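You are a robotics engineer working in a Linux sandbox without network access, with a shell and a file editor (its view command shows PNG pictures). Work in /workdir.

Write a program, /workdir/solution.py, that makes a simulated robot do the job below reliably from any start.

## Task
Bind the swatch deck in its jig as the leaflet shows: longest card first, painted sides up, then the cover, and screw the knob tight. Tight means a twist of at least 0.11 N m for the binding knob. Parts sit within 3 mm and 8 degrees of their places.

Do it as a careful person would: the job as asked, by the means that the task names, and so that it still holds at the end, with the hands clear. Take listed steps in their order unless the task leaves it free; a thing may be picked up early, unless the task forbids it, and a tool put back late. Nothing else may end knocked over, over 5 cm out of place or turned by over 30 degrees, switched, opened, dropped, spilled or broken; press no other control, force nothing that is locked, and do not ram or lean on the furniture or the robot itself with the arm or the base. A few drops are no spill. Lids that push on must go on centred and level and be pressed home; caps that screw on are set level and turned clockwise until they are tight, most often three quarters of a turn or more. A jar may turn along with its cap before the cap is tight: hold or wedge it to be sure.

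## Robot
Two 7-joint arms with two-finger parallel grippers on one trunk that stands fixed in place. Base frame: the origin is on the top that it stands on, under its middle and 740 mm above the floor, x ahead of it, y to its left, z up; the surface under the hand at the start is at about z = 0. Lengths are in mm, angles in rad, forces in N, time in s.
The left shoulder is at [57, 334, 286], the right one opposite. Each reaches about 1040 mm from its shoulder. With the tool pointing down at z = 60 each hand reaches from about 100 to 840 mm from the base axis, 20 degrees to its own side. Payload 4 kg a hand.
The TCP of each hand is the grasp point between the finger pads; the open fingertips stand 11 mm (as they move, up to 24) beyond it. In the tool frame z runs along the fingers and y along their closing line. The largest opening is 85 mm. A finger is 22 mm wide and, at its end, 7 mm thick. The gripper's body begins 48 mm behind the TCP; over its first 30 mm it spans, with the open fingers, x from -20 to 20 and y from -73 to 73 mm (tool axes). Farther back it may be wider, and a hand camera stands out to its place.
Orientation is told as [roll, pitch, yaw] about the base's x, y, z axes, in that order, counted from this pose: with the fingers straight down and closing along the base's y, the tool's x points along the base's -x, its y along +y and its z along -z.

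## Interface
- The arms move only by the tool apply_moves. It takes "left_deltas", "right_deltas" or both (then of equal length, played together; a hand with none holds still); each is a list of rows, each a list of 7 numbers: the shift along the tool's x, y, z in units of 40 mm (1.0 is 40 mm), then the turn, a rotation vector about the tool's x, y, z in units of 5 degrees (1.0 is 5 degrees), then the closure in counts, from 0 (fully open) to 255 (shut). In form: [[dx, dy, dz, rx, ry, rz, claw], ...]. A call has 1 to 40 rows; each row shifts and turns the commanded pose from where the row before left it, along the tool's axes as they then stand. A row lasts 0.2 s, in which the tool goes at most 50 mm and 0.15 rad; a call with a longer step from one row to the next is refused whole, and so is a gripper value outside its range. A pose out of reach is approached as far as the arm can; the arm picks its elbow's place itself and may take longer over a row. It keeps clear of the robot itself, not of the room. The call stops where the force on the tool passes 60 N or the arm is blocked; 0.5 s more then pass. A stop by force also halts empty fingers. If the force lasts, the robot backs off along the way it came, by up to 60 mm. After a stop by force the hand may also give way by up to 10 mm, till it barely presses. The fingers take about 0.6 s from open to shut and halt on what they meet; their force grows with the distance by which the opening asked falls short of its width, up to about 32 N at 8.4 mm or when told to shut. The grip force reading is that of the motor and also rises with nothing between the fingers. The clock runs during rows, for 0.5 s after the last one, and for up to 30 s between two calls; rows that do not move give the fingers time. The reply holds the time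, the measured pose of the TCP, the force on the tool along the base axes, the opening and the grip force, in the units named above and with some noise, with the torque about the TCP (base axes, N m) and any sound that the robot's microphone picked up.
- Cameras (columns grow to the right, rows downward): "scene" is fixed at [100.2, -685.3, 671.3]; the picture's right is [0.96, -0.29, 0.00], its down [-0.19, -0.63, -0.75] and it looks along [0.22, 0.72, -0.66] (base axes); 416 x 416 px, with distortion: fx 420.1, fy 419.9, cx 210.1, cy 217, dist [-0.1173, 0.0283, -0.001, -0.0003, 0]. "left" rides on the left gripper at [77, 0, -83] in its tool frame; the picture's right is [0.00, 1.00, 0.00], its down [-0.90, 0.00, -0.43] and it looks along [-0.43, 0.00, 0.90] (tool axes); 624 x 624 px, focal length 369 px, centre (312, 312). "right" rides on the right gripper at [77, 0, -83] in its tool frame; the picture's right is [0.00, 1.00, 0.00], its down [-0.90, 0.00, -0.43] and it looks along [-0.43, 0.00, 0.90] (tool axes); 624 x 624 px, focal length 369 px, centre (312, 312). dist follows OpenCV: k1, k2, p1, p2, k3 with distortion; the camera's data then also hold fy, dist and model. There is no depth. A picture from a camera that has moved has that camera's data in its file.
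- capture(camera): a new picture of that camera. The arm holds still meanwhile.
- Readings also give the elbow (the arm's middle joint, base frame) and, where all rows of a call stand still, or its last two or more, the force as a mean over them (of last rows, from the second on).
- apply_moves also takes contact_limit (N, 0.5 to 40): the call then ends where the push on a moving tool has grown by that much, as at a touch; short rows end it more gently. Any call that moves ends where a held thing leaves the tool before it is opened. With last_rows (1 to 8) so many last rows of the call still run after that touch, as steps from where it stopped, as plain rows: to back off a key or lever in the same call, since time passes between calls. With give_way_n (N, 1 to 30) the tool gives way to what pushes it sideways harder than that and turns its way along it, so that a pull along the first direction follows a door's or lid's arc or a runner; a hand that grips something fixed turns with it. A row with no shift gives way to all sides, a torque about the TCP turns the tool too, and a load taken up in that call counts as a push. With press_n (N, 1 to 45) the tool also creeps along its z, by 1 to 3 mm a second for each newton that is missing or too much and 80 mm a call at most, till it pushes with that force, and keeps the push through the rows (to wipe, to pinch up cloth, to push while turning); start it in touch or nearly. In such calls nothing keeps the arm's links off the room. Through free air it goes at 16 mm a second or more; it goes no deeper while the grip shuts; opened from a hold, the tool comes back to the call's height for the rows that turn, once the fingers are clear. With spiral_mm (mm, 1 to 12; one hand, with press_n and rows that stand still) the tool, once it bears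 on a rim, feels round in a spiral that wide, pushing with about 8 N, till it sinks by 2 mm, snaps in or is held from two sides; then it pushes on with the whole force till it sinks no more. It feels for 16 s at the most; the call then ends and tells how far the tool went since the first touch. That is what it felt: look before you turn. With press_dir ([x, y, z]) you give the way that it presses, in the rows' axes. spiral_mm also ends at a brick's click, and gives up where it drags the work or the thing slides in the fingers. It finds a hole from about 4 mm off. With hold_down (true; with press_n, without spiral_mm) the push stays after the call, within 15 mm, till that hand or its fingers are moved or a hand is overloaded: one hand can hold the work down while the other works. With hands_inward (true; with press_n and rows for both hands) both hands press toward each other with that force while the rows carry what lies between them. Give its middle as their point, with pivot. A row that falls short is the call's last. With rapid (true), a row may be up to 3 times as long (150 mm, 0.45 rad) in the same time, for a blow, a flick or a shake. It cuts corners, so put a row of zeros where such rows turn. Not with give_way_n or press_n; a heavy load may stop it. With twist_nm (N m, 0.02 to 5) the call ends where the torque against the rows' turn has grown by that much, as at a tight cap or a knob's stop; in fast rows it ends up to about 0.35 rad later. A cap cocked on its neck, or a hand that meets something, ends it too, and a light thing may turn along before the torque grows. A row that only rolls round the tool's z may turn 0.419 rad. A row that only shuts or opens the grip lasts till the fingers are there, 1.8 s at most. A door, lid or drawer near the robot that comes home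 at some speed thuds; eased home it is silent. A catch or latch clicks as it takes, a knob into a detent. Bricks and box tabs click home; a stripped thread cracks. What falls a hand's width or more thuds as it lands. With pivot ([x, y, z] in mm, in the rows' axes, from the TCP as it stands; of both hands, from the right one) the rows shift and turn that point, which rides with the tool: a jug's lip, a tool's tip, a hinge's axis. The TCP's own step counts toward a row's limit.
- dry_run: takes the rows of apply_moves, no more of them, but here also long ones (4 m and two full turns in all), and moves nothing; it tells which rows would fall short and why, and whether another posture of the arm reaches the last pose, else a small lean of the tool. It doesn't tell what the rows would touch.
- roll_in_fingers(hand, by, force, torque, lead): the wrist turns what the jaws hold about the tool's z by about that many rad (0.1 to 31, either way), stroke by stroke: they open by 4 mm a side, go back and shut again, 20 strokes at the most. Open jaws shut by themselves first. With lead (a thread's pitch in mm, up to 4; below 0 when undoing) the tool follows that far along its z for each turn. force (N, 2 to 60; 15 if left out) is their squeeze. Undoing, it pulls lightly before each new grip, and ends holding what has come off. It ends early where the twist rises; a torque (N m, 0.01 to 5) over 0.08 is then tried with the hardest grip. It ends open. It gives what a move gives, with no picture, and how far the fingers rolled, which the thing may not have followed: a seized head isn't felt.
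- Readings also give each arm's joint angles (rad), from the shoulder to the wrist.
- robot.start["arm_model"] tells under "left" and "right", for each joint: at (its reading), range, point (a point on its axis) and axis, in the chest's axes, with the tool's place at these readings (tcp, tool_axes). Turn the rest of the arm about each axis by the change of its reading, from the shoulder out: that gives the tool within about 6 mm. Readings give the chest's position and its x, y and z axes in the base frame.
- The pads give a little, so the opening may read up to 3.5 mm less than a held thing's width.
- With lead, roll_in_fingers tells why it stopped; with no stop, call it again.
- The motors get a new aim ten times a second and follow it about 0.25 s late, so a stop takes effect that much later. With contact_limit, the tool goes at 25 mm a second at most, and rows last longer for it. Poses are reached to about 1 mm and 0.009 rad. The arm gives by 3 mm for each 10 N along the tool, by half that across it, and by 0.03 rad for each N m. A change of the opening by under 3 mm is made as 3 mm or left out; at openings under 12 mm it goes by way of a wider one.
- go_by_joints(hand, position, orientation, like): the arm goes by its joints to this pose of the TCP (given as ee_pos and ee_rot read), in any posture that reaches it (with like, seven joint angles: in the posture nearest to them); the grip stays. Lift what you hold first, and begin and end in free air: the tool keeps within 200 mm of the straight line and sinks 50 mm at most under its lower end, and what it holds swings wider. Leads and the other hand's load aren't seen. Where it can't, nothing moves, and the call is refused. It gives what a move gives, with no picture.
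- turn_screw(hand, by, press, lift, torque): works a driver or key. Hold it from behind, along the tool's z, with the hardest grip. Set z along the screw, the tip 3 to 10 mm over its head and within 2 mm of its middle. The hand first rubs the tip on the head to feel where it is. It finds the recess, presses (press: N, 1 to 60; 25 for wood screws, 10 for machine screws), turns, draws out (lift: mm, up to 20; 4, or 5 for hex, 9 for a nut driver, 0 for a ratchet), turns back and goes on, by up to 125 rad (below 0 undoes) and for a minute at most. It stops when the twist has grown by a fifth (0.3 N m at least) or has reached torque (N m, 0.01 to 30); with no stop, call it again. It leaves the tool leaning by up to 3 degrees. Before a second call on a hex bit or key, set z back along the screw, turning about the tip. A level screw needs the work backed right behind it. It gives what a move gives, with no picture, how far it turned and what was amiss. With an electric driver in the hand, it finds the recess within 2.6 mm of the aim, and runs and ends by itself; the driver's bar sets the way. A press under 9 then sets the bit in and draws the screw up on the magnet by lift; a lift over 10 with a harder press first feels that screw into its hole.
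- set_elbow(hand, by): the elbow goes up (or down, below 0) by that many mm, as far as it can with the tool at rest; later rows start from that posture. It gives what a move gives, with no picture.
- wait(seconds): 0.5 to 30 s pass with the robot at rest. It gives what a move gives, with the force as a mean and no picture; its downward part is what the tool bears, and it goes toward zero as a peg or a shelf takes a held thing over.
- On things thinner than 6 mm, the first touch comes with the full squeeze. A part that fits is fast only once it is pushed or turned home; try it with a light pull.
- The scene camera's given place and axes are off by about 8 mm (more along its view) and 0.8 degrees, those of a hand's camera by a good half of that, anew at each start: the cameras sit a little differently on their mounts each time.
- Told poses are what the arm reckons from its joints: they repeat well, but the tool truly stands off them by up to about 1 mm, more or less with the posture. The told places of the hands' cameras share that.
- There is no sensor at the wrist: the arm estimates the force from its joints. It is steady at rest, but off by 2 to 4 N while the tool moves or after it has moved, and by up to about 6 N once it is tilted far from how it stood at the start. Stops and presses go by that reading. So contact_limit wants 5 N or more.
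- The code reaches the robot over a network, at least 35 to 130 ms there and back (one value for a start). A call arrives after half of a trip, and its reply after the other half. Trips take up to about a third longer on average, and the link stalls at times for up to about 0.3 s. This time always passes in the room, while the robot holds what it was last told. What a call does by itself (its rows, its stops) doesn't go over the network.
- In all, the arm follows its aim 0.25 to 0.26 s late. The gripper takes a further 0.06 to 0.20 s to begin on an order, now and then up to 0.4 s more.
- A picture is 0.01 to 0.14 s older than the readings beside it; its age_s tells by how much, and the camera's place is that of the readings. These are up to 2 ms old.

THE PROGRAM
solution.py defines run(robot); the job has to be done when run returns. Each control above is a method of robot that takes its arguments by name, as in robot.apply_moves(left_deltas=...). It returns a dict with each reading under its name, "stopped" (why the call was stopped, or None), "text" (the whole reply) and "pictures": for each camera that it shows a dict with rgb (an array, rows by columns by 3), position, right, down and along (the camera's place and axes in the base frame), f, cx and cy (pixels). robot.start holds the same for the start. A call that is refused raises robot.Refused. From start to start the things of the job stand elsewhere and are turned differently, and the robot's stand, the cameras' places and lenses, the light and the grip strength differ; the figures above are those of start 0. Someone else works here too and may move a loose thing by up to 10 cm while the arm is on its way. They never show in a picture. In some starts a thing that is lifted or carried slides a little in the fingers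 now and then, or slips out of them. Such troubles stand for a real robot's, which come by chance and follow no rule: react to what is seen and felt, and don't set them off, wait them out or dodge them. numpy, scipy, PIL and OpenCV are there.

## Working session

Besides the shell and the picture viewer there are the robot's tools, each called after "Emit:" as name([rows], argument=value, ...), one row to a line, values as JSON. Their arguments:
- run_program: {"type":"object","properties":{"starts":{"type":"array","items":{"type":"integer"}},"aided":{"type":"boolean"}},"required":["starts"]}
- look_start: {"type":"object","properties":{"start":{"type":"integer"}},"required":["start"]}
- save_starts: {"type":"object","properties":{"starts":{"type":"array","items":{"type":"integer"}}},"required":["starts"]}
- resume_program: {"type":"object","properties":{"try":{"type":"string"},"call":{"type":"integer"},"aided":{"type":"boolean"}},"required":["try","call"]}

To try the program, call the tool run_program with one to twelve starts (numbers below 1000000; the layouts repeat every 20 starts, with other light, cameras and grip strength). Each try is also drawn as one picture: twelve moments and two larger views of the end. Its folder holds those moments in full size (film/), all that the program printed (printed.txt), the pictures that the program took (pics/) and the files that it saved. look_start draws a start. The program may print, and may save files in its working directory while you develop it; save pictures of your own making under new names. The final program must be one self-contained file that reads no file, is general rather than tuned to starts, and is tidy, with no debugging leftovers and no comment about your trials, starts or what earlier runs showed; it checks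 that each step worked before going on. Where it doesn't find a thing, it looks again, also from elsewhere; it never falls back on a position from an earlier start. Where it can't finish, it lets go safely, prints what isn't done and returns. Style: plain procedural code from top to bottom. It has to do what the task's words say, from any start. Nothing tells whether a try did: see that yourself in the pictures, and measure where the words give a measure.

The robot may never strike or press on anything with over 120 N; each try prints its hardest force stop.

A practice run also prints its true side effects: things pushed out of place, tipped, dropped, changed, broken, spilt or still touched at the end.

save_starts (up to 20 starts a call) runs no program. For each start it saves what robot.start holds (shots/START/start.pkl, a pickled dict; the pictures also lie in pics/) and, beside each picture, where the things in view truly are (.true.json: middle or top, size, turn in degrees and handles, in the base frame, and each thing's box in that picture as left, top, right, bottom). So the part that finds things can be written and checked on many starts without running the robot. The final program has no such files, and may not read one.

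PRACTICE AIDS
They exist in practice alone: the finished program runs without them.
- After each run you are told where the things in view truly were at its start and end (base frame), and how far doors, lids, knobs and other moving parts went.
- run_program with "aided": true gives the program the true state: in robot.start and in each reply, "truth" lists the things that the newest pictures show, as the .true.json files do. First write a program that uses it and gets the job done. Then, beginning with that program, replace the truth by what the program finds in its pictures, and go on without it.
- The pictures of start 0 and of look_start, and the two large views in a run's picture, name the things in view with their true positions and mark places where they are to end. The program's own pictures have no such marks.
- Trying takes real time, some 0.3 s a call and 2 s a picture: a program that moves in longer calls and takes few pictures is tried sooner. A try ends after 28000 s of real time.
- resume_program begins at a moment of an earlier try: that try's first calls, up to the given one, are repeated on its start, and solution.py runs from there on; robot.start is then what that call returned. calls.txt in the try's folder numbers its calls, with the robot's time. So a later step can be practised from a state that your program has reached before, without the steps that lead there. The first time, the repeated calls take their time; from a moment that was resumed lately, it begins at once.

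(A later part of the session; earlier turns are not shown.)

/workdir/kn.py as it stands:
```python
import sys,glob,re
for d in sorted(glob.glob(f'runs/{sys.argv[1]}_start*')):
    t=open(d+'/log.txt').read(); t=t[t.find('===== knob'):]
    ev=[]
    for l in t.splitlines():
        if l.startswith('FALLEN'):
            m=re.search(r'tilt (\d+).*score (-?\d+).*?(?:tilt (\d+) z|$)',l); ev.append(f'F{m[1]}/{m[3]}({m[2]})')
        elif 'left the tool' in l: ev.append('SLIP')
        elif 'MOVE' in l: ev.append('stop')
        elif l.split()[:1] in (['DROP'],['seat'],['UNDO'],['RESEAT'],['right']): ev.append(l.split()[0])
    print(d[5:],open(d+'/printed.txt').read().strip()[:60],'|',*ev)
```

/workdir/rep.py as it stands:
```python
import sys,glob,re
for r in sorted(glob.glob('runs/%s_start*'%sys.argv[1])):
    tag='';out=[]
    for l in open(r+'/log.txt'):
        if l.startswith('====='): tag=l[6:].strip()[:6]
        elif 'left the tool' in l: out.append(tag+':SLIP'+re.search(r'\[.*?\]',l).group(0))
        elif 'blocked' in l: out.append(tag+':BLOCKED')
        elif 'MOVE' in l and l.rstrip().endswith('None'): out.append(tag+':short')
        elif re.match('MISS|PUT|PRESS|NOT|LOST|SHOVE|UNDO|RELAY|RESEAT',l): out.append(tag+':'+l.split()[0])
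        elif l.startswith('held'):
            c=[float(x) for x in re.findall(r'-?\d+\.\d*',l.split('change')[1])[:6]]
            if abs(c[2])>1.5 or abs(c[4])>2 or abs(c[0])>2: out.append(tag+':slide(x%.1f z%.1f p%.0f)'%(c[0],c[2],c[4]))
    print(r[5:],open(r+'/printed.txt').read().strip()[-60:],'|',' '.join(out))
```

Emit:
run_program(starts=[144,145,146,147,148,149,150,151,152,153,154,155])

```text
start 144: the program ran to its end; ended at 623 s after 402 calls; force stops 0; side effects: none; picture: runs/099_start144/film.png
truly, at the start (base frame, mm): umber swatch card middle [404.0, 127.0, 15.0], turned -90.0 degrees; sienna swatch card middle [304.0, -107.0, 15.0], turned -90.0 degrees; sap swatch card middle [412.0, -239.0, 15.0], turned -90.0 degrees; leaf swatch card middle [416.0, 259.0, 15.0], turned -90.0 degrees; viridian swatch card middle [420.0, -41.0, 15.0], turned -90.0 degrees; cerulean swatch card middle [424.0, -173.0, 15.0], turned -90.0 degrees; ultramarine swatch card middle [284.0, 193.0, 15.0], turned -90.0 degrees; violet swatch card middle [432.0, 193.0, 15.0], turned -90.0 degrees; rose swatch card middle [276.0, -173.0, 15.0], turned -90.0 degrees; alizarin swatch card middle [272.0, -41.0, 15.0], turned -90.0 degrees; burnt orange swatch card middle [268.0, 259.0, 15.0], turned -90.0 degrees; gold swatch card middle [264.0, -239.0, 15.0], turned -90.0 degrees; lemon swatch card middle [452.0, -107.0, 15.0], turned -90.0 degrees; deck cover middle [257.0, 127.0, 16.0], turned -90.0 degrees; binding knob middle [466.0, 50.0, 15.0], turned -122.0 degrees; swatch leaflet middle [625.0, 10.0, 133.0], turned -90.0 degrees
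truly, at the end (base frame, mm): umber swatch card middle [352.0, 42.0, 23.0], turned -90.0 degrees; sienna swatch card middle [356.0, 42.0, 25.0], turned -89.0 degrees; sap swatch card middle [360.0, 42.0, 27.0], turned -90.0 degrees; leaf swatch card middle [364.0, 42.0, 29.0], turned -90.0 degrees; viridian swatch card middle [367.0, 42.0, 31.0], turned -89.0 degrees; cerulean swatch card middle [372.0, 42.0, 33.0], turned -89.0 degrees; ultramarine swatch card middle [375.0, 42.0, 35.0], turned -89.0 degrees; violet swatch card middle [380.0, 42.0, 37.0], turned -90.0 degrees; rose swatch card middle [383.0, 42.0, 39.0], turned -89.0 degrees; alizarin swatch card middle [388.0, 42.0, 41.0], turned -89.0 degrees; burnt orange swatch card middle [392.0, 42.0, 43.0], turned -89.0 degrees; gold swatch card middle [396.0, 42.0, 45.0], turned -89.0 degrees; lemon swatch card middle [400.0, 42.0, 47.0], turned -89.0 degrees; deck cover middle [404.0, 42.0, 49.0], turned -89.0 degrees; binding knob middle [425.0, 43.0, 59.0], turned 105.0 degrees; deck back middle [348.0, 42.0, 37.0], turned -89.0 degrees
The deck is bound and the knob is tight.

start 145: the program ran to its end; ended at 657 s after 421 calls; force stops 0; side effects: none; picture: runs/099_start145/film.png
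truly, at the start (base frame, mm): umber swatch card middle [404.0, 27.0, 15.0], turned -90.0 degrees; sienna swatch card middle [304.0, -207.0, 15.0], turned -90.0 degrees; sap swatch card middle [412.0, -339.0, 15.0], turned -90.0 degrees; leaf swatch card middle [416.0, 159.0, 15.0], turned -90.0 degrees; viridian swatch card middle [420.0, -141.0, 15.0], turned -90.0 degrees; cerulean swatch card middle [424.0, -273.0, 15.0], turned -90.0 degrees; ultramarine swatch card middle [284.0, 93.0, 15.0], turned -90.0 degrees; violet swatch card middle [432.0, 93.0, 15.0], turned -90.0 degrees; rose swatch card middle [276.0, -273.0, 15.0], turned -90.0 degrees; alizarin swatch card middle [272.0, -141.0, 15.0], turned -90.0 degrees; burnt orange swatch card middle [268.0, 159.0, 15.0], turned -90.0 degrees; gold swatch card middle [264.0, -339.0, 15.0], turned -90.0 degrees; lemon swatch card middle [452.0, -207.0, 15.0], turned -90.0 degrees; deck cover middle [257.0, 27.0, 16.0], turned -90.0 degrees; binding knob middle [479.0, -57.0, 15.0], turned 90.0 degrees; swatch leaflet middle [620.0, -80.0, 133.0], turned -90.0 degrees
truly, at the end (base frame, mm): umber swatch card middle [352.0, -58.0, 23.0], turned -90.0 degrees; sienna swatch card middle [356.0, -58.0, 25.0], turned -90.0 degrees; sap swatch card middle [360.0, -58.0, 27.0], turned -90.0 degrees; leaf swatch card middle [365.0, -58.0, 29.0], turned -90.0 degrees; viridian swatch card middle [368.0, -58.0, 31.0], turned -90.0 degrees; cerulean swatch card middle [372.0, -58.0, 33.0], turned -90.0 degrees; ultramarine swatch card middle [376.0, -58.0, 35.0], turned -90.0 degrees; violet swatch card middle [381.0, -58.0, 37.0], turned -90.0 degrees; rose swatch card middle [385.0, -58.0, 39.0], turned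 -89.0 degrees; alizarin swatch card middle [389.0, -58.0, 41.0], turned -89.0 degrees; burnt orange swatch card middle [392.0, -57.0, 43.0], turned -89.0 degrees; gold swatch card middle [397.0, -57.0, 45.0], turned -89.0 degrees; lemon swatch card middle [400.0, -57.0, 47.0], turned -89.0 degrees; deck cover middle [405.0, -57.0, 49.0], turned -89.0 degrees; binding knob middle [425.0, -57.0, 59.0], turned -41.0 degrees; deck back middle [348.0, -58.0, 37.0], turned -90.0 degrees
The deck is bound and the knob is tight.

start 146: the program ran to its end; ended at 624 s after 405 calls; force stops 0; side effects: none; picture: runs/099_start146/film.png
truly, at the start (base frame, mm): umber swatch card middle [354.0, -23.0, 15.0], turned -90.0 degrees; sienna swatch card middle [254.0, -257.0, 15.0], turned -90.0 degrees; sap swatch card middle [362.0, -389.0, 15.0], turned -90.0 degrees; leaf swatch card middle [366.0, 109.0, 15.0], turned -90.0 degrees; viridian swatch card middle [370.0, -191.0, 15.0], turned -90.0 degrees; cerulean swatch card middle [374.0, -323.0, 15.0], turned -90.0 degrees; ultramarine swatch card middle [234.0, 43.0, 15.0], turned -90.0 degrees; violet swatch card middle [382.0, 43.0, 15.0], turned -90.0 degrees; rose swatch card middle [226.0, -323.0, 15.0], turned -90.0 degrees; alizarin swatch card middle [222.0, -191.0, 15.0], turned -90.0 degrees; burnt orange swatch card middle [218.0, 109.0, 15.0], turned -90.0 degrees; gold swatch card middle [214.0, -389.0, 15.0], turned -90.0 degrees; lemon swatch card middle [402.0, -257.0, 15.0], turned -90.0 degrees; deck cover middle [207.0, -23.0, 16.0], turned -90.0 degrees; binding knob middle [421.0, -136.0, 15.0], turned -30.0 degrees; swatch leaflet middle [570.0, -130.0, 133.0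], turned -90.0 degrees
truly, at the end (base frame, mm): umber swatch card middle [302.0, -108.0, 23.0], turned -89.0 degrees; sienna swatch card middle [306.0, -108.0, 25.0], turned -89.0 degrees; sap swatch card middle [310.0, -108.0, 27.0], turned -90.0 degrees; leaf swatch card middle [314.0, -108.0, 29.0], turned -89.0 degrees; viridian swatch card middle [318.0, -108.0, 31.0], turned -89.0 degrees; cerulean swatch card middle [322.0, -108.0, 33.0], turned -90.0 degrees; ultramarine swatch card middle [326.0, -108.0, 35.0], turned -89.0 degrees; violet swatch card middle [330.0, -108.0, 37.0], turned -89.0 degrees; rose swatch card middle [334.0, -108.0, 39.0], turned -89.0 degrees; alizarin swatch card middle [338.0, -108.0, 41.0], turned -89.0 degrees; burnt orange swatch card middle [342.0, -108.0, 43.0], turned -89.0 degrees; gold swatch card middle [346.0, -108.0, 45.0], turned -89.0 degrees; lemon swatch card middle [350.0, -108.0, 47.0], turned -89.0 degrees; deck cover middle [354.0, -107.0, 49.0], turned -90.0 degrees; binding knob middle [375.0, -107.0, 59.0], turned -168.0 degrees; deck back middle [298.0, -108.0, 37.0], turned -89.0 degrees
The deck is bound and the knob is tight.

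start 147: the program ran to its end; ended at 609 s after 401 calls; force stops 0; side effects: none; picture: runs/099_start147/film.png
truly, at the start (base frame, mm): umber swatch card middle [404.0, 77.0, 15.0], turned -90.0 degrees; sienna swatch card middle [304.0, -157.0, 15.0], turned -90.0 degrees; sap swatch card middle [412.0, -289.0, 15.0], turned -90.0 degrees; leaf swatch card middle [416.0, 209.0, 15.0], turned -90.0 degrees; viridian swatch card middle [420.0, -91.0, 15.0], turned -90.0 degrees; cerulean swatch card middle [424.0, -223.0, 15.0], turned -90.0 degrees; ultramarine swatch card middle [284.0, 143.0, 15.0], turned -90.0 degrees; violet swatch card middle [432.0, 143.0, 15.0], turned -90.0 degrees; rose swatch card middle [276.0, -223.0, 15.0], turned -90.0 degrees; alizarin swatch card middle [272.0, -91.0, 15.0], turned -90.0 degrees; burnt orange swatch card middle [268.0, 209.0, 15.0], turned -90.0 degrees; gold swatch card middle [264.0, -289.0, 15.0], turned -90.0 degrees; lemon swatch card middle [452.0, -157.0, 15.0], turned -90.0 degrees; deck cover middle [257.0, 77.0, 16.0], turned -90.0 degrees; binding knob middle [479.0, -7.0, 15.0], turned 90.0 degrees; swatch leaflet middle [623.0, -23.0, 133.0], turned -89.0 degrees
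truly, at the end (base frame, mm): umber swatch card middle [351.0, -6.0, 23.0], turned -90.0 degrees; sienna swatch card middle [355.0, -6.0, 25.0], turned -90.0 degrees; sap swatch card middle [359.0, -6.0, 27.0], turned -90.0 degrees; leaf swatch card middle [363.0, -6.0, 29.0], turned -90.0 degrees; viridian swatch card middle [368.0, -6.0, 31.0], turned -90.0 degrees; cerulean swatch card middle [372.0, -6.0, 33.0], turned -90.0 degrees; ultramarine swatch card middle [375.0, -6.0, 35.0], turned -90.0 degrees; violet swatch card middle [379.0, -6.0, 37.0], turned -90.0 degrees; rose swatch card middle [384.0, -6.0, 39.0], turned -90.0 degrees; alizarin swatch card middle [387.0, -6.0, 41.0], turned -90.0 degrees; burnt orange swatch card middle [391.0, -6.0, 43.0], turned -90.0 degrees; gold swatch card middle [395.0, -6.0, 45.0], turned -90.0 degrees; lemon swatch card middle [399.0, -6.0, 47.0], turned -90.0 degrees; deck cover middle [404.0, -6.0, 49.0], turned -90.0 degrees; binding knob middle [425.0, -6.0, 59.0], turned -40.0 degrees; deck back middle [348.0, -6.0, 37.0], turned -90.0 degrees
The deck is bound and the knob is tight.

start 148: the program ran to its end; ended at 600 s after 417 calls; force stops 0; side effects: none; picture: runs/099_start148/film.png
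truly, at the start (base frame, mm): umber swatch card middle [354.0, 27.0, 15.0], turned -90.0 degrees; sienna swatch card middle [254.0, -207.0, 15.0], turned -90.0 degrees; sap swatch card middle [362.0, -339.0, 15.0], turned -90.0 degrees; leaf swatch card middle [366.0, 159.0, 15.0], turned -90.0 degrees; viridian swatch card middle [370.0, -141.0, 15.0], turned -90.0 degrees; cerulean swatch card middle [374.0, -273.0, 15.0], turned -90.0 degrees; ultramarine swatch card middle [234.0, 93.0, 15.0], turned -90.0 degrees; violet swatch card middle [382.0, 93.0, 15.0], turned -90.0 degrees; rose swatch card middle [226.0, -273.0, 15.0], turned -90.0 degrees; alizarin swatch card middle [222.0, -141.0, 15.0], turned -90.0 degrees; burnt orange swatch card middle [218.0, 159.0, 15.0], turned -90.0 degrees; gold swatch card middle [214.0, -339.0, 15.0], turned -90.0 degrees; lemon swatch card middle [402.0, -207.0, 15.0], turned -90.0 degrees; deck cover middle [207.0, 27.0, 16.0], turned -90.0 degrees; binding knob middle [429.0, -57.0, 15.0], turned 90.0 degrees; swatch leaflet middle [573.0, -82.0, 133.0], turned -91.0 degrees
truly, at the end (base frame, mm): umber swatch card middle [303.0, -57.0, 23.0], turned -90.0 degrees; sienna swatch card middle [306.0, -57.0, 25.0], turned -90.0 degrees; sap swatch card middle [311.0, -57.0, 27.0], turned -90.0 degrees; leaf swatch card middle [314.0, -57.0, 29.0], turned -90.0 degrees; viridian swatch card middle [318.0, -57.0, 31.0], turned -90.0 degrees; cerulean swatch card middle [322.0, -57.0, 33.0], turned -90.0 degrees; ultramarine swatch card middle [326.0, -57.0, 35.0], turned -90.0 degrees; violet swatch card middle [330.0, -57.0, 37.0], turned -90.0 degrees; rose swatch card middle [335.0, -57.0, 39.0], turned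 -90.0 degrees; alizarin swatch card middle [339.0, -57.0, 41.0], turned -90.0 degrees; burnt orange swatch card middle [342.0, -57.0, 43.0], turned -90.0 degrees; gold swatch card middle [346.0, -56.0, 45.0], turned -90.0 degrees; lemon swatch card middle [350.0, -56.0, 47.0], turned -90.0 degrees; deck cover middle [355.0, -56.0, 49.0], turned -89.0 degrees; binding knob middle [375.0, -56.0, 59.0], turned -50.0 degrees; deck back middle [298.0, -57.0, 37.0], turned -90.0 degrees
The deck is bound and the knob is tight.

start 149: the program ran to its end; ended at 606 s after 419 calls; force stops 0; side effects: none; picture: runs/099_start149/film.png
truly, at the start (base frame, mm): umber swatch card middle [354.0, 27.0, 15.0], turned -90.0 degrees; sienna swatch card middle [254.0, -207.0, 15.0], turned -90.0 degrees; sap swatch card middle [362.0, -339.0, 15.0], turned -90.0 degrees; leaf swatch card middle [366.0, 159.0, 15.0], turned -90.0 degrees; viridian swatch card middle [370.0, -141.0, 15.0], turned -90.0 degrees; cerulean swatch card middle [374.0, -273.0, 15.0], turned -90.0 degrees; ultramarine swatch card middle [234.0, 93.0, 15.0], turned -90.0 degrees; violet swatch card middle [382.0, 93.0, 15.0], turned -90.0 degrees; rose swatch card middle [226.0, -273.0, 15.0], turned -90.0 degrees; alizarin swatch card middle [222.0, -141.0, 15.0], turned -90.0 degrees; burnt orange swatch card middle [218.0, 159.0, 15.0], turned -90.0 degrees; gold swatch card middle [214.0, -339.0, 15.0], turned -90.0 degrees; lemon swatch card middle [402.0, -207.0, 15.0], turned -90.0 degrees; deck cover middle [207.0, 27.0, 16.0], turned -90.0 degrees; binding knob middle [433.0, -21.0, 15.0], turned 104.0 degrees; swatch leaflet middle [574.0, -54.0, 133.0], turned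 -90.0 degrees
truly, at the end (base frame, mm): umber swatch card middle [302.0, -56.0, 23.0], turned -90.0 degrees; sienna swatch card middle [306.0, -56.0, 25.0], turned -90.0 degrees; sap swatch card middle [310.0, -56.0, 27.0], turned -90.0 degrees; leaf swatch card middle [314.0, -56.0, 29.0], turned -90.0 degrees; viridian swatch card middle [318.0, -57.0, 31.0], turned -90.0 degrees; cerulean swatch card middle [322.0, -57.0, 33.0], turned -90.0 degrees; ultramarine swatch card middle [326.0, -56.0, 35.0], turned -90.0 degrees; violet swatch card middle [330.0, -57.0, 37.0], turned -90.0 degrees; rose swatch card middle [333.0, -56.0, 39.0], turned -90.0 degrees; alizarin swatch card middle [337.0, -56.0, 41.0], turned -90.0 degrees; burnt orange swatch card middle [342.0, -56.0, 43.0], turned -90.0 degrees; gold swatch card middle [346.0, -56.0, 45.0], turned -90.0 degrees; lemon swatch card middle [350.0, -56.0, 47.0], turned -90.0 degrees; deck cover middle [354.0, -56.0, 49.0], turned -90.0 degrees; binding knob middle [375.0, -56.0, 59.0], turned -30.0 degrees; deck back middle [298.0, -56.0, 37.0], turned -90.0 degrees
The deck is bound and the knob is tight.

start 150: the program ran to its end; ended at 641 s after 435 calls; force stops 0; side effects: none; picture: runs/099_start150/film.png
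truly, at the start (base frame, mm): umber swatch card middle [354.0, 27.0, 15.0], turned -90.0 degrees; sienna swatch card middle [254.0, -207.0, 15.0], turned -90.0 degrees; sap swatch card middle [362.0, -339.0, 15.0], turned -90.0 degrees; leaf swatch card middle [366.0, 159.0, 15.0], turned -90.0 degrees; viridian swatch card middle [370.0, -141.0, 15.0], turned -90.0 degrees; cerulean swatch card middle [374.0, -273.0, 15.0], turned -90.0 degrees; ultramarine swatch card middle [234.0, 93.0, 15.0], turned -90.0 degrees; violet swatch card middle [382.0, 93.0, 15.0], turned -90.0 degrees; rose swatch card middle [226.0, -273.0, 15.0], turned -90.0 degrees; alizarin swatch card middle [222.0, -141.0, 15.0], turned -90.0 degrees; burnt orange swatch card middle [218.0, 159.0, 15.0], turned -90.0 degrees; gold swatch card middle [214.0, -339.0, 15.0], turned -90.0 degrees; lemon swatch card middle [402.0, -207.0, 15.0], turned -90.0 degrees; deck cover middle [207.0, 27.0, 16.0], turned -90.0 degrees; binding knob middle [436.0, -98.0, 15.0], turned 3.0 degrees; swatch leaflet middle [574.0, -54.0, 133.0], turned -91.0 degrees
truly, at the end (base frame, mm): umber swatch card middle [302.0, -58.0, 23.0], turned -90.0 degrees; sienna swatch card middle [306.0, -58.0, 25.0], turned -90.0 degrees; sap swatch card middle [310.0, -58.0, 27.0], turned -89.0 degrees; leaf swatch card middle [314.0, -58.0, 29.0], turned -89.0 degrees; viridian swatch card middle [318.0, -58.0, 31.0], turned -90.0 degrees; cerulean swatch card middle [321.0, -58.0, 33.0], turned -89.0 degrees; ultramarine swatch card middle [326.0, -58.0, 35.0], turned -89.0 degrees; violet swatch card middle [330.0, -58.0, 37.0], turned -89.0 degrees; rose swatch card middle [334.0, -58.0, 39.0], turned -89.0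 degrees; alizarin swatch card middle [338.0, -58.0, 41.0], turned -89.0 degrees; burnt orange swatch card middle [342.0, -58.0, 43.0], turned -89.0 degrees; gold swatch card middle [346.0, -58.0, 45.0], turned -90.0 degrees; lemon swatch card middle [350.0, -58.0, 47.0], turned -90.0 degrees; deck cover middle [355.0, -58.0, 49.0], turned -90.0 degrees; binding knob middle [375.0, -58.0, 59.0], turned -130.0 degrees; deck back middle [298.0, -58.0, 37.0], turned -90.0 degrees
The deck is bound and the knob is tight.

start 151: the program ran to its end; ended at 733 s after 466 calls; force stops 0; side effects: none; picture: runs/099_start151/film.png
truly, at the start (base frame, mm): umber swatch card middle [354.0, -23.0, 15.0], turned -90.0 degrees; sienna swatch card middle [254.0, -257.0, 15.0], turned -90.0 degrees; sap swatch card middle [362.0, -389.0, 15.0], turned -90.0 degrees; leaf swatch card middle [366.0, 109.0, 15.0], turned -90.0 degrees; viridian swatch card middle [370.0, -191.0, 15.0], turned -90.0 degrees; cerulean swatch card middle [374.0, -323.0, 15.0], turned -90.0 degrees; ultramarine swatch card middle [234.0, 43.0, 15.0], turned -90.0 degrees; violet swatch card middle [382.0, 43.0, 15.0], turned -90.0 degrees; rose swatch card middle [226.0, -323.0, 15.0], turned -90.0 degrees; alizarin swatch card middle [222.0, -191.0, 15.0], turned -90.0 degrees; burnt orange swatch card middle [218.0, 109.0, 15.0], turned -90.0 degrees; gold swatch card middle [214.0, -389.0, 15.0], turned -90.0 degrees; lemon swatch card middle [402.0, -257.0, 15.0], turned -90.0 degrees; deck cover middle [207.0, -23.0, 16.0], turned -90.0 degrees; binding knob middle [429.0, -107.0, 15.0], turned 90.0 degrees; swatch leaflet middle [570.0, -130.0, 133.0], turned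 -90.0 degrees
truly, at the end (base frame, mm): umber swatch card middle [302.0, -108.0, 23.0], turned -89.0 degrees; sienna swatch card middle [305.0, -108.0, 25.0], turned -90.0 degrees; sap swatch card middle [309.0, -108.0, 27.0], turned -90.0 degrees; leaf swatch card middle [313.0, -108.0, 29.0], turned -90.0 degrees; viridian swatch card middle [318.0, -108.0, 31.0], turned -90.0 degrees; cerulean swatch card middle [321.0, -108.0, 33.0], turned -89.0 degrees; ultramarine swatch card middle [325.0, -108.0, 35.0], turned -90.0 degrees; violet swatch card middle [329.0, -108.0, 37.0], turned -90.0 degrees; rose swatch card middle [334.0, -108.0, 39.0], turned -90.0 degrees; alizarin swatch card middle [338.0, -108.0, 41.0], turned -90.0 degrees; burnt orange swatch card middle [342.0, -108.0, 43.0], turned -90.0 degrees; gold swatch card middle [346.0, -107.0, 45.0], turned -90.0 degrees; lemon swatch card middle [349.0, -107.0, 47.0], turned -90.0 degrees; deck cover middle [354.0, -107.0, 49.0], turned -90.0 degrees; binding knob middle [375.0, -107.0, 59.0], turned -72.0 degrees; deck back middle [298.0, -108.0, 37.0], turned -90.0 degrees
The deck is bound and the knob is tight.

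start 152: the program ran to its end; ended at 616 s after 406 calls; force stops 0; side effects: none; picture: runs/099_start152/film.png
truly, at the start (base frame, mm): umber swatch card middle [404.0, -23.0, 15.0], turned -90.0 degrees; sienna swatch card middle [304.0, -257.0, 15.0], turned -90.0 degrees; sap swatch card middle [412.0, -389.0, 15.0], turned -90.0 degrees; leaf swatch card middle [416.0, 109.0, 15.0], turned -90.0 degrees; viridian swatch card middle [420.0, -191.0, 15.0], turned -90.0 degrees; cerulean swatch card middle [424.0, -323.0, 15.0], turned -90.0 degrees; ultramarine swatch card middle [284.0, 43.0, 15.0], turned -90.0 degrees; violet swatch card middle [432.0, 43.0, 15.0], turned -90.0 degrees; rose swatch card middle [276.0, -323.0, 15.0], turned -90.0 degrees; alizarin swatch card middle [272.0, -191.0, 15.0], turned -90.0 degrees; burnt orange swatch card middle [268.0, 109.0, 15.0], turned -90.0 degrees; gold swatch card middle [264.0, -389.0, 15.0], turned -90.0 degrees; lemon swatch card middle [452.0, -257.0, 15.0], turned -90.0 degrees; deck cover middle [257.0, -23.0, 16.0], turned -90.0 degrees; binding knob middle [468.0, -102.0, 15.0], turned 100.0 degrees; swatch leaflet middle [623.0, -155.0, 133.0], turned -89.0 degrees
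truly, at the end (base frame, mm): umber swatch card middle [352.0, -108.0, 23.0], turned -90.0 degrees; sienna swatch card middle [357.0, -108.0, 25.0], turned -90.0 degrees; sap swatch card middle [361.0, -108.0, 27.0], turned -90.0 degrees; leaf swatch card middle [365.0, -108.0, 29.0], turned -90.0 degrees; viridian swatch card middle [369.0, -108.0, 31.0], turned -90.0 degrees; cerulean swatch card middle [373.0, -108.0, 33.0], turned -89.0 degrees; ultramarine swatch card middle [377.0, -108.0, 35.0], turned -89.0 degrees; violet swatch card middle [381.0, -107.0, 37.0], turned -90.0 degrees; rose swatch card middle [385.0, -107.0, 39.0], turned -90.0 degrees; alizarin swatch card middle [388.0, -107.0, 41.0], turned -89.0 degrees; burnt orange swatch card middle [392.0, -107.0, 43.0], turned -89.0 degrees; gold swatch card middle [396.0, -107.0, 45.0], turned -89.0 degrees; lemon swatch card middle [401.0, -107.0, 47.0], turned -89.0 degrees; deck cover middle [405.0, -107.0, 49.0], turned -89.0 degrees; binding knob middle [425.0, -107.0, 59.0], turned -35.0 degrees; deck back middle [348.0, -108.0, 37.0], turned -89.0 degrees
The deck is bound and the knob is tight.

start 153: the program ran to its end; ended at 590 s after 403 calls; force stops 0; side effects: none; picture: runs/099_start153/film.png
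truly, at the start (base frame, mm): umber swatch card middle [354.0, 127.0, 15.0], turned -90.0 degrees; sienna swatch card middle [254.0, -107.0, 15.0], turned -90.0 degrees; sap swatch card middle [362.0, -239.0, 15.0], turned -90.0 degrees; leaf swatch card middle [366.0, 259.0, 15.0], turned -90.0 degrees; viridian swatch card middle [370.0, -41.0, 15.0], turned -90.0 degrees; cerulean swatch card middle [374.0, -173.0, 15.0], turned -90.0 degrees; ultramarine swatch card middle [234.0, 193.0, 15.0], turned -90.0 degrees; violet swatch card middle [382.0, 193.0, 15.0], turned -90.0 degrees; rose swatch card middle [226.0, -173.0, 15.0], turned -90.0 degrees; alizarin swatch card middle [222.0, -41.0, 15.0], turned -90.0 degrees; burnt orange swatch card middle [218.0, 259.0, 15.0], turned -90.0 degrees; gold swatch card middle [214.0, -239.0, 15.0], turned -90.0 degrees; lemon swatch card middle [402.0, -107.0, 15.0], turned -90.0 degrees; deck cover middle [207.0, 127.0, 16.0], turned -90.0 degrees; binding knob middle [445.0, 39.0, 15.0], turned -135.0 degrees; swatch leaflet middle [583.0, -32.0, 133.0], turned -90.0 degrees
truly, at the end (base frame, mm): umber swatch card middle [301.0, 43.0, 23.0], turned -90.0 degrees; sienna swatch card middle [305.0, 42.0, 25.0], turned -90.0 degrees; sap swatch card middle [309.0, 42.0, 27.0], turned -90.0 degrees; leaf swatch card middle [313.0, 43.0, 29.0], turned -90.0 degrees; viridian swatch card middle [317.0, 43.0, 31.0], turned -90.0 degrees; cerulean swatch card middle [322.0, 42.0, 33.0], turned -90.0 degrees; ultramarine swatch card middle [325.0, 42.0, 35.0], turned -90.0 degrees; violet swatch card middle [329.0, 42.0, 37.0], turned -90.0 degrees; rose swatch card middle [333.0, 42.0, 39.0], turned -90.0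 degrees; alizarin swatch card middle [337.0, 42.0, 41.0], turned -89.0 degrees; burnt orange swatch card middle [341.0, 43.0, 43.0], turned -90.0 degrees; gold swatch card middle [345.0, 43.0, 45.0], turned -89.0 degrees; lemon swatch card middle [349.0, 43.0, 47.0], turned -90.0 degrees; deck cover middle [354.0, 43.0, 49.0], turned -90.0 degrees; binding knob middle [375.0, 43.0, 59.0], turned 87.0 degrees; deck back middle [298.0, 42.0, 37.0], turned -90.0 degrees
The deck is bound and the knob is tight.

start 154: the program ran to its end; ended at 597 s after 406 calls; force stops 0; side effects: none; picture: runs/099_start154/film.png
truly, at the start (base frame, mm): umber swatch card middle [354.0, 27.0, 15.0], turned -90.0 degrees; sienna swatch card middle [254.0, -207.0, 15.0], turned -90.0 degrees; sap swatch card middle [362.0, -339.0, 15.0], turned -90.0 degrees; leaf swatch card middle [366.0, 159.0, 15.0], turned -90.0 degrees; viridian swatch card middle [370.0, -141.0, 15.0], turned -90.0 degrees; cerulean swatch card middle [374.0, -273.0, 15.0], turned -90.0 degrees; ultramarine swatch card middle [234.0, 93.0, 15.0], turned -90.0 degrees; violet swatch card middle [382.0, 93.0, 15.0], turned -90.0 degrees; rose swatch card middle [226.0, -273.0, 15.0], turned -90.0 degrees; alizarin swatch card middle [222.0, -141.0, 15.0], turned -90.0 degrees; burnt orange swatch card middle [218.0, 159.0, 15.0], turned -90.0 degrees; gold swatch card middle [214.0, -339.0, 15.0], turned -90.0 degrees; lemon swatch card middle [402.0, -207.0, 15.0], turned -90.0 degrees; deck cover middle [207.0, 27.0, 16.0], turned -90.0 degrees; binding knob middle [418.0, -27.0, 15.0], turned 36.0 degrees; swatch leaflet middle [570.0, -80.0, 133.0], turned -90.0 degrees
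truly, at the end (base frame, mm): umber swatch card middle [302.0, -56.0, 23.0], turned -90.0 degrees; sienna swatch card middle [305.0, -57.0, 25.0], turned -90.0 degrees; sap swatch card middle [309.0, -57.0, 27.0], turned -90.0 degrees; leaf swatch card middle [314.0, -57.0, 29.0], turned -90.0 degrees; viridian swatch card middle [318.0, -57.0, 31.0], turned -90.0 degrees; cerulean swatch card middle [323.0, -57.0, 33.0], turned -90.0 degrees; ultramarine swatch card middle [327.0, -56.0, 35.0], turned -90.0 degrees; violet swatch card middle [331.0, -57.0, 37.0], turned -89.0 degrees; rose swatch card middle [334.0, -57.0, 39.0], turned -89.0 degrees; alizarin swatch card middle [338.0, -57.0, 41.0], turned -89.0 degrees; burnt orange swatch card middle [342.0, -57.0, 43.0], turned -89.0 degrees; gold swatch card middle [346.0, -57.0, 45.0], turned -89.0 degrees; lemon swatch card middle [350.0, -57.0, 47.0], turned -89.0 degrees; deck cover middle [355.0, -56.0, 49.0], turned -89.0 degrees; binding knob middle [375.0, -57.0, 59.0], turned -101.0 degrees; deck back middle [298.0, -56.0, 37.0], turned -90.0 degrees
The deck is bound and the knob is tight.

start 155: the program ran to its end; ended at 625 s after 408 calls; force stops 0; side effects: none; picture: runs/099_start155/film.png
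truly, at the start (base frame, mm): umber swatch card middle [354.0, 27.0, 15.0], turned -90.0 degrees; sienna swatch card middle [254.0, -207.0, 15.0], turned -90.0 degrees; sap swatch card middle [362.0, -339.0, 15.0], turned -90.0 degrees; leaf swatch card middle [366.0, 159.0, 15.0], turned -90.0 degrees; viridian swatch card middle [370.0, -141.0, 15.0], turned -90.0 degrees; cerulean swatch card middle [374.0, -273.0, 15.0], turned -90.0 degrees; ultramarine swatch card middle [234.0, 93.0, 15.0], turned -90.0 degrees; violet swatch card middle [382.0, 93.0, 15.0], turned -90.0 degrees; rose swatch card middle [226.0, -273.0, 15.0], turned -90.0 degrees; alizarin swatch card middle [222.0, -141.0, 15.0], turned -90.0 degrees; burnt orange swatch card middle [218.0, 159.0, 15.0], turned -90.0 degrees; gold swatch card middle [214.0, -339.0, 15.0], turned -90.0 degrees; lemon swatch card middle [402.0, -207.0, 15.0], turned -90.0 degrees; deck cover middle [207.0, 27.0, 16.0], turned -90.0 degrees; binding knob middle [414.0, -45.0, 15.0], turned -164.0 degrees; swatch leaflet middle [576.0, -60.0, 133.0], turned -92.0 degrees
truly, at the end (base frame, mm): umber swatch card middle [302.0, -58.0, 23.0], turned -90.0 degrees; sienna swatch card middle [307.0, -58.0, 25.0], turned -90.0 degrees; sap swatch card middle [311.0, -58.0, 27.0], turned -90.0 degrees; leaf swatch card middle [314.0, -58.0, 29.0], turned -90.0 degrees; viridian swatch card middle [318.0, -58.0, 31.0], turned -90.0 degrees; cerulean swatch card middle [322.0, -57.0, 33.0], turned -90.0 degrees; ultramarine swatch card middle [326.0, -58.0, 35.0], turned -90.0 degrees; violet swatch card middle [330.0, -57.0, 37.0], turned -90.0 degrees; rose swatch card middle [334.0, -58.0, 39.0], turned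 -89.0 degrees; alizarin swatch card middle [338.0, -58.0, 41.0], turned -89.0 degrees; burnt orange swatch card middle [342.0, -57.0, 43.0], turned -89.0 degrees; gold swatch card middle [346.0, -57.0, 45.0], turned -89.0 degrees; lemon swatch card middle [350.0, -57.0, 47.0], turned -89.0 degrees; deck cover middle [355.0, -57.0, 49.0], turned -89.0 degrees; binding knob middle [375.0, -57.0, 59.0], turned 59.0 degrees; deck back middle [298.0, -58.0, 37.0], turned -90.0 degrees
The deck is bound and the knob is tight.
```

```bash
cd /workdir && python3 rep.py 099; python3 kn.py 099
```

```text
099_start144 The deck is bound and the knob is tight. | 
099_start145 The deck is bound and the knob is tight. | 106 mm:short 106 mm:LOST cover :PRESS
099_start146 The deck is bound and the knob is tight. | 
099_start147 The deck is bound and the knob is tight. | 
099_start148 The deck is bound and the knob is tight. | 
099_start149 The deck is bound and the knob is tight. | 
099_start150 The deck is bound and the knob is tight. | 82 mm :short 82 mm :LOST
099_start151 The deck is bound and the knob is tight. | 130 mm:SLIP[ 321.6 -107.    89.4] 130 mm:NOT 130 mm:LOST 130 mm:LOST
099_start152 The deck is bound and the knob is tight. | cover :PRESS
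099_start153 The deck is bound and the knob is tight. | 
099_start154 The deck is bound and the knob is tight. | 
099_start155 The deck is bound and the knob is tight. | 
099_start144 The deck is bound and the knob is tight. | stop seat
099_start145 The deck is bound and the knob is tight. | stop seat
099_start146 The deck is bound and the knob is tight. | stop seat
099_start147 The deck is bound and the knob is tight. | stop seat
099_start148 The deck is bound and the knob is tight. | stop seat
099_start149 The deck is bound and the knob is tight. | stop seat
099_start150 The deck is bound and the knob is tight. | stop seat
099_start151 The deck is bound and the knob is tight. | stop seat
099_start152 The deck is bound and the knob is tight. | stop seat
099_start153 The deck is bound and the knob is tight. | stop seat
099_start154 The deck is bound and the knob is tight. | stop seat
099_start155 The deck is bound and the knob is tight. | stop seat
```

View /workdir/runs/099_start151/film.png

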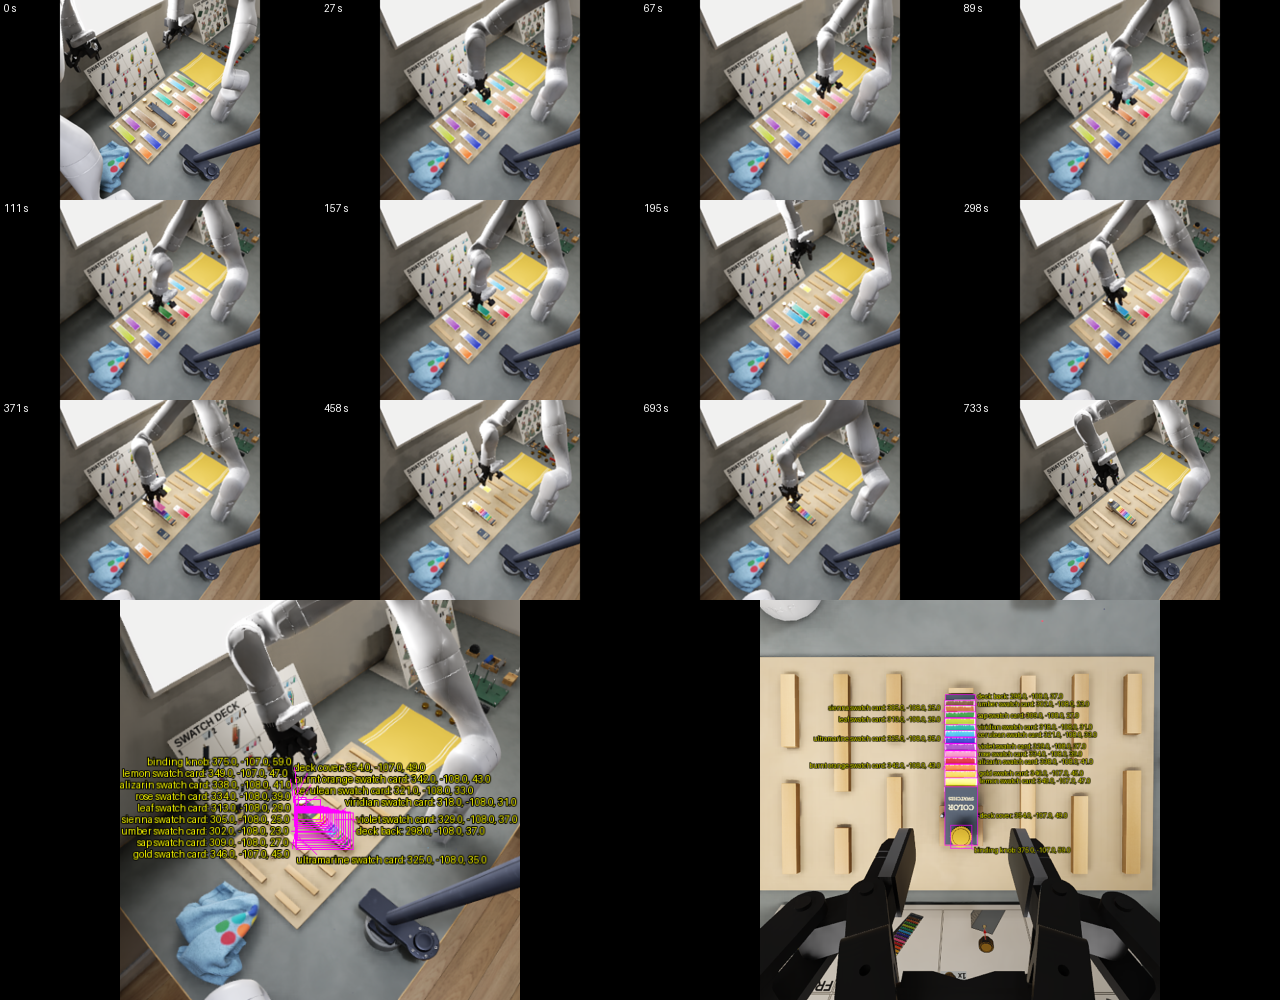

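```bash
cd /workdir && awk '/===== 106/,/===== 98/' runs/099_start145/log.txt | cut -c1-220; echo; awk '/===== 82/,/===== 74/' runs/099_start150/log.txt | cut -c1-220; echo;  awk '/===== 130/,/===== 122/' runs/099_start151/log.txt | cut -c1-220
```

```text
===== 106 mm card t 232.9
grasp depth 8.0 aside 0.0 lean 0
  pic 39 t 236.8
lying [ 316.8  -273.6    16.69] rpy [-0.01  0.03 -0.  ] score 1.00 share 1.00 
settle 4.7
   MOVE [ 275.8  -273.59   31.  ] rpy [ 0.  0. -0.] err [-1.8   0.79 -4.3 ] [1.99 7.   1.97] [-1.2, -1.1, 0.3] None
  pic 40 t 247.7
  pic 41 t 251.5
  pic 42 t 263.1
  pic 43 t 266.0
LOST found [ 274.39 -275.     12.  ] rpy [0. 0. 0.] -> [ 276.38 -273.92   15.2 ] rpy [0.01 0.12 0.08] share 0.97 
rival 0.00
grasp depth 8.0 aside 0.0 lean 0
settle 2.3
grip 35.9 20.7 short by -0.0
  pic 44 t 292.1
held 0.2 [425.08 -58.19  74.06] rpy [-2.28  0.11  0.11] change [-0.21 -0.53  0.23] rpy [-2.29 -0.    0.03] score 0.99 share 0.99 
  pic 45 t 296.1
held 0.2 [425.02 -57.46  52.94] rpy [ 0.11 -0.24 -0.36] change [ 0.17 -0.23  0.12] rpy [ 0.1  -0.07 -0.13] score 1.00 share 0.97 
hole - post [-0.26  0.11 52.94] force [-0.2, -0.1, 1.3] lowest 44.2
off [ 0.26 -0.11]
  pic 46 t 302.6
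stacked 37.0 0.87 49.4 0.50 
===== 98 mm card t 302.6

===== 82 mm card t 301.0
grasp depth 8.0 aside 0.0 lean 14
  pic 51 t 305.1
lying [ 242.77 -339.57   16.7 ] rpy [0.   0.03 0.07] score 1.00 share 1.00 
settle 8.3
   MOVE [ 208.84 -339.62   32.98] rpy [-0.   14.    0.07] err [ 0.04 -0.29 -8.26] [0.68 4.65 1.26] [-0.2, -1.7, -0.5] None
  pic 52 t 313.4
  pic 53 t 317.1
  pic 54 t 329.2
  pic 55 t 332.0
LOST found [ 212.76 -341.05   12.  ] rpy [0. 0. 0.] -> [ 213.65 -339.82   14.85] rpy [0.6  0.91 0.56] share 0.97 
rival 0.00
grasp depth 8.0 aside 0.0 lean 14
grip 36.0 26.7 short by -0.2
  pic 56 t 358.7
held 0.2 [375.48 -59.3   74.68] rpy [-1.03 -0.53  0.78] change [ 0.26 -1.07  0.54] rpy [-1.08 -0.63  0.77] score 0.99 share 0.99 
  pic 57 t 362.4
held 0.2 [375.76 -58.27  53.76] rpy [ 0.23 -0.42  0.22] change [ 0.27 -0.24  0.25] rpy [ 0.21 -0.17  0.01] score 0.99 share 0.99 
hole - post [ 0.68 -0.49 53.76] force [-1.0, -1.0, 0.8] lowest 50.3
off [-0.68  0.49]
off [ 0.01 -0.24]
  pic 58 t 369.1
stacked 43.0 0.99 49.4 0.44 
===== 74 mm card t 369.1

===== 130 mm card t 171.5
grasp depth 8.0 aside 0.0 lean 0
  pic 27 t 175.2
lying [ 427.25 -322.71   16.02] rpy [0.   0.02 0.12] score 1.00 share 1.00 
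grip 35.9 38.1 short by 0.3
   MOVE [ 321.6 -107.    89.4] rpy [-0.23  0.11 -0.07] err [ 0.5 -0.5 -0.6] [ 1.   -2.01 -2.18] [0.9, -0.1, -0.2] stopped in row 8 (right hand): the held thing left the tool; the commanded pose is now the measured one
  pic 28 t 184.4
NOT HELD 0.0 
  pic 29 t 189.3
stacked 31.0 0.52 49.4 0.24 
  pic 30 t 191.9
stacked 31.0 0.53 49.4 0.34 
  pic 31 t 195.8
  pic 32 t 199.5
  pic 33 t 209.7
  pic 34 t 212.6
LOST found [322.62 -67.84  12.  ] rpy [0. 0. 5.] -> [322.59 -68.    13.29] rpy [-20.88  -0.04   3.39] share 0.93 
rival 0.00
PUSH aside 6 head 12.637473258498815 43.25398170008242
   MOVE [405.45 -57.79  27.03] rpy [0.   0.   0.05] err [-0.56  0.39 -2.17] [0.   0.   1.92] [0.6, -1.1, 0.4] stopped in row 6 (right hand): the force on the tool changed by as much as was asked; the commanded pose now l
touch [406.0, -57.4, 29.2] [405.45 -57.79  30.03] [0.6, -1.1, 0.4]
pushed [243.0, -58.3, 29.7] [242.7  -57.94  30.03] [0.8, -1.1, 0.4] None
  pic 35 t 250.9
  pic 36 t 254.8
  pic 37 t 265.0
  pic 38 t 267.9
LOST found [168.7  -71.59  12.  ] rpy [0. 0. 5.] -> [166.61 -69.89   7.13] rpy [-0.15 -0.23  3.22] share 0.97 
rival 0.00
grasp depth 3.5 aside -4.6 lean 20
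grip 35.9 38.1 short by 0.3
  pic 39 t 292.7
held 0.2 [ 374.2  -108.22   73.74] rpy [-0.87 -0.03 -0.37] change [-0.51 -0.91  0.24] rpy [-0.92 -0.26 -0.36] score 0.99 share 0.93 
  pic 40 t 296.6
held 0.2 [ 375.38 -107.05   52.76] rpy [-0.13  0.08  0.14] change [ 0.23 -0.07 -0.26] rpy [0.1  0.22 0.06] score 0.97 share 0.95 
hole - post [ 0.52  0.02 52.76] force [0.4, -0.9, -0.3] lowest 32.5
off [-0.52 -0.02]
off [-0.52  0.08]
off [-0.32 -0.02]
  pic 41 t 306.1
stacked 31.0 0.99 49.4 0.43 
===== 122 mm card t 306.1
```

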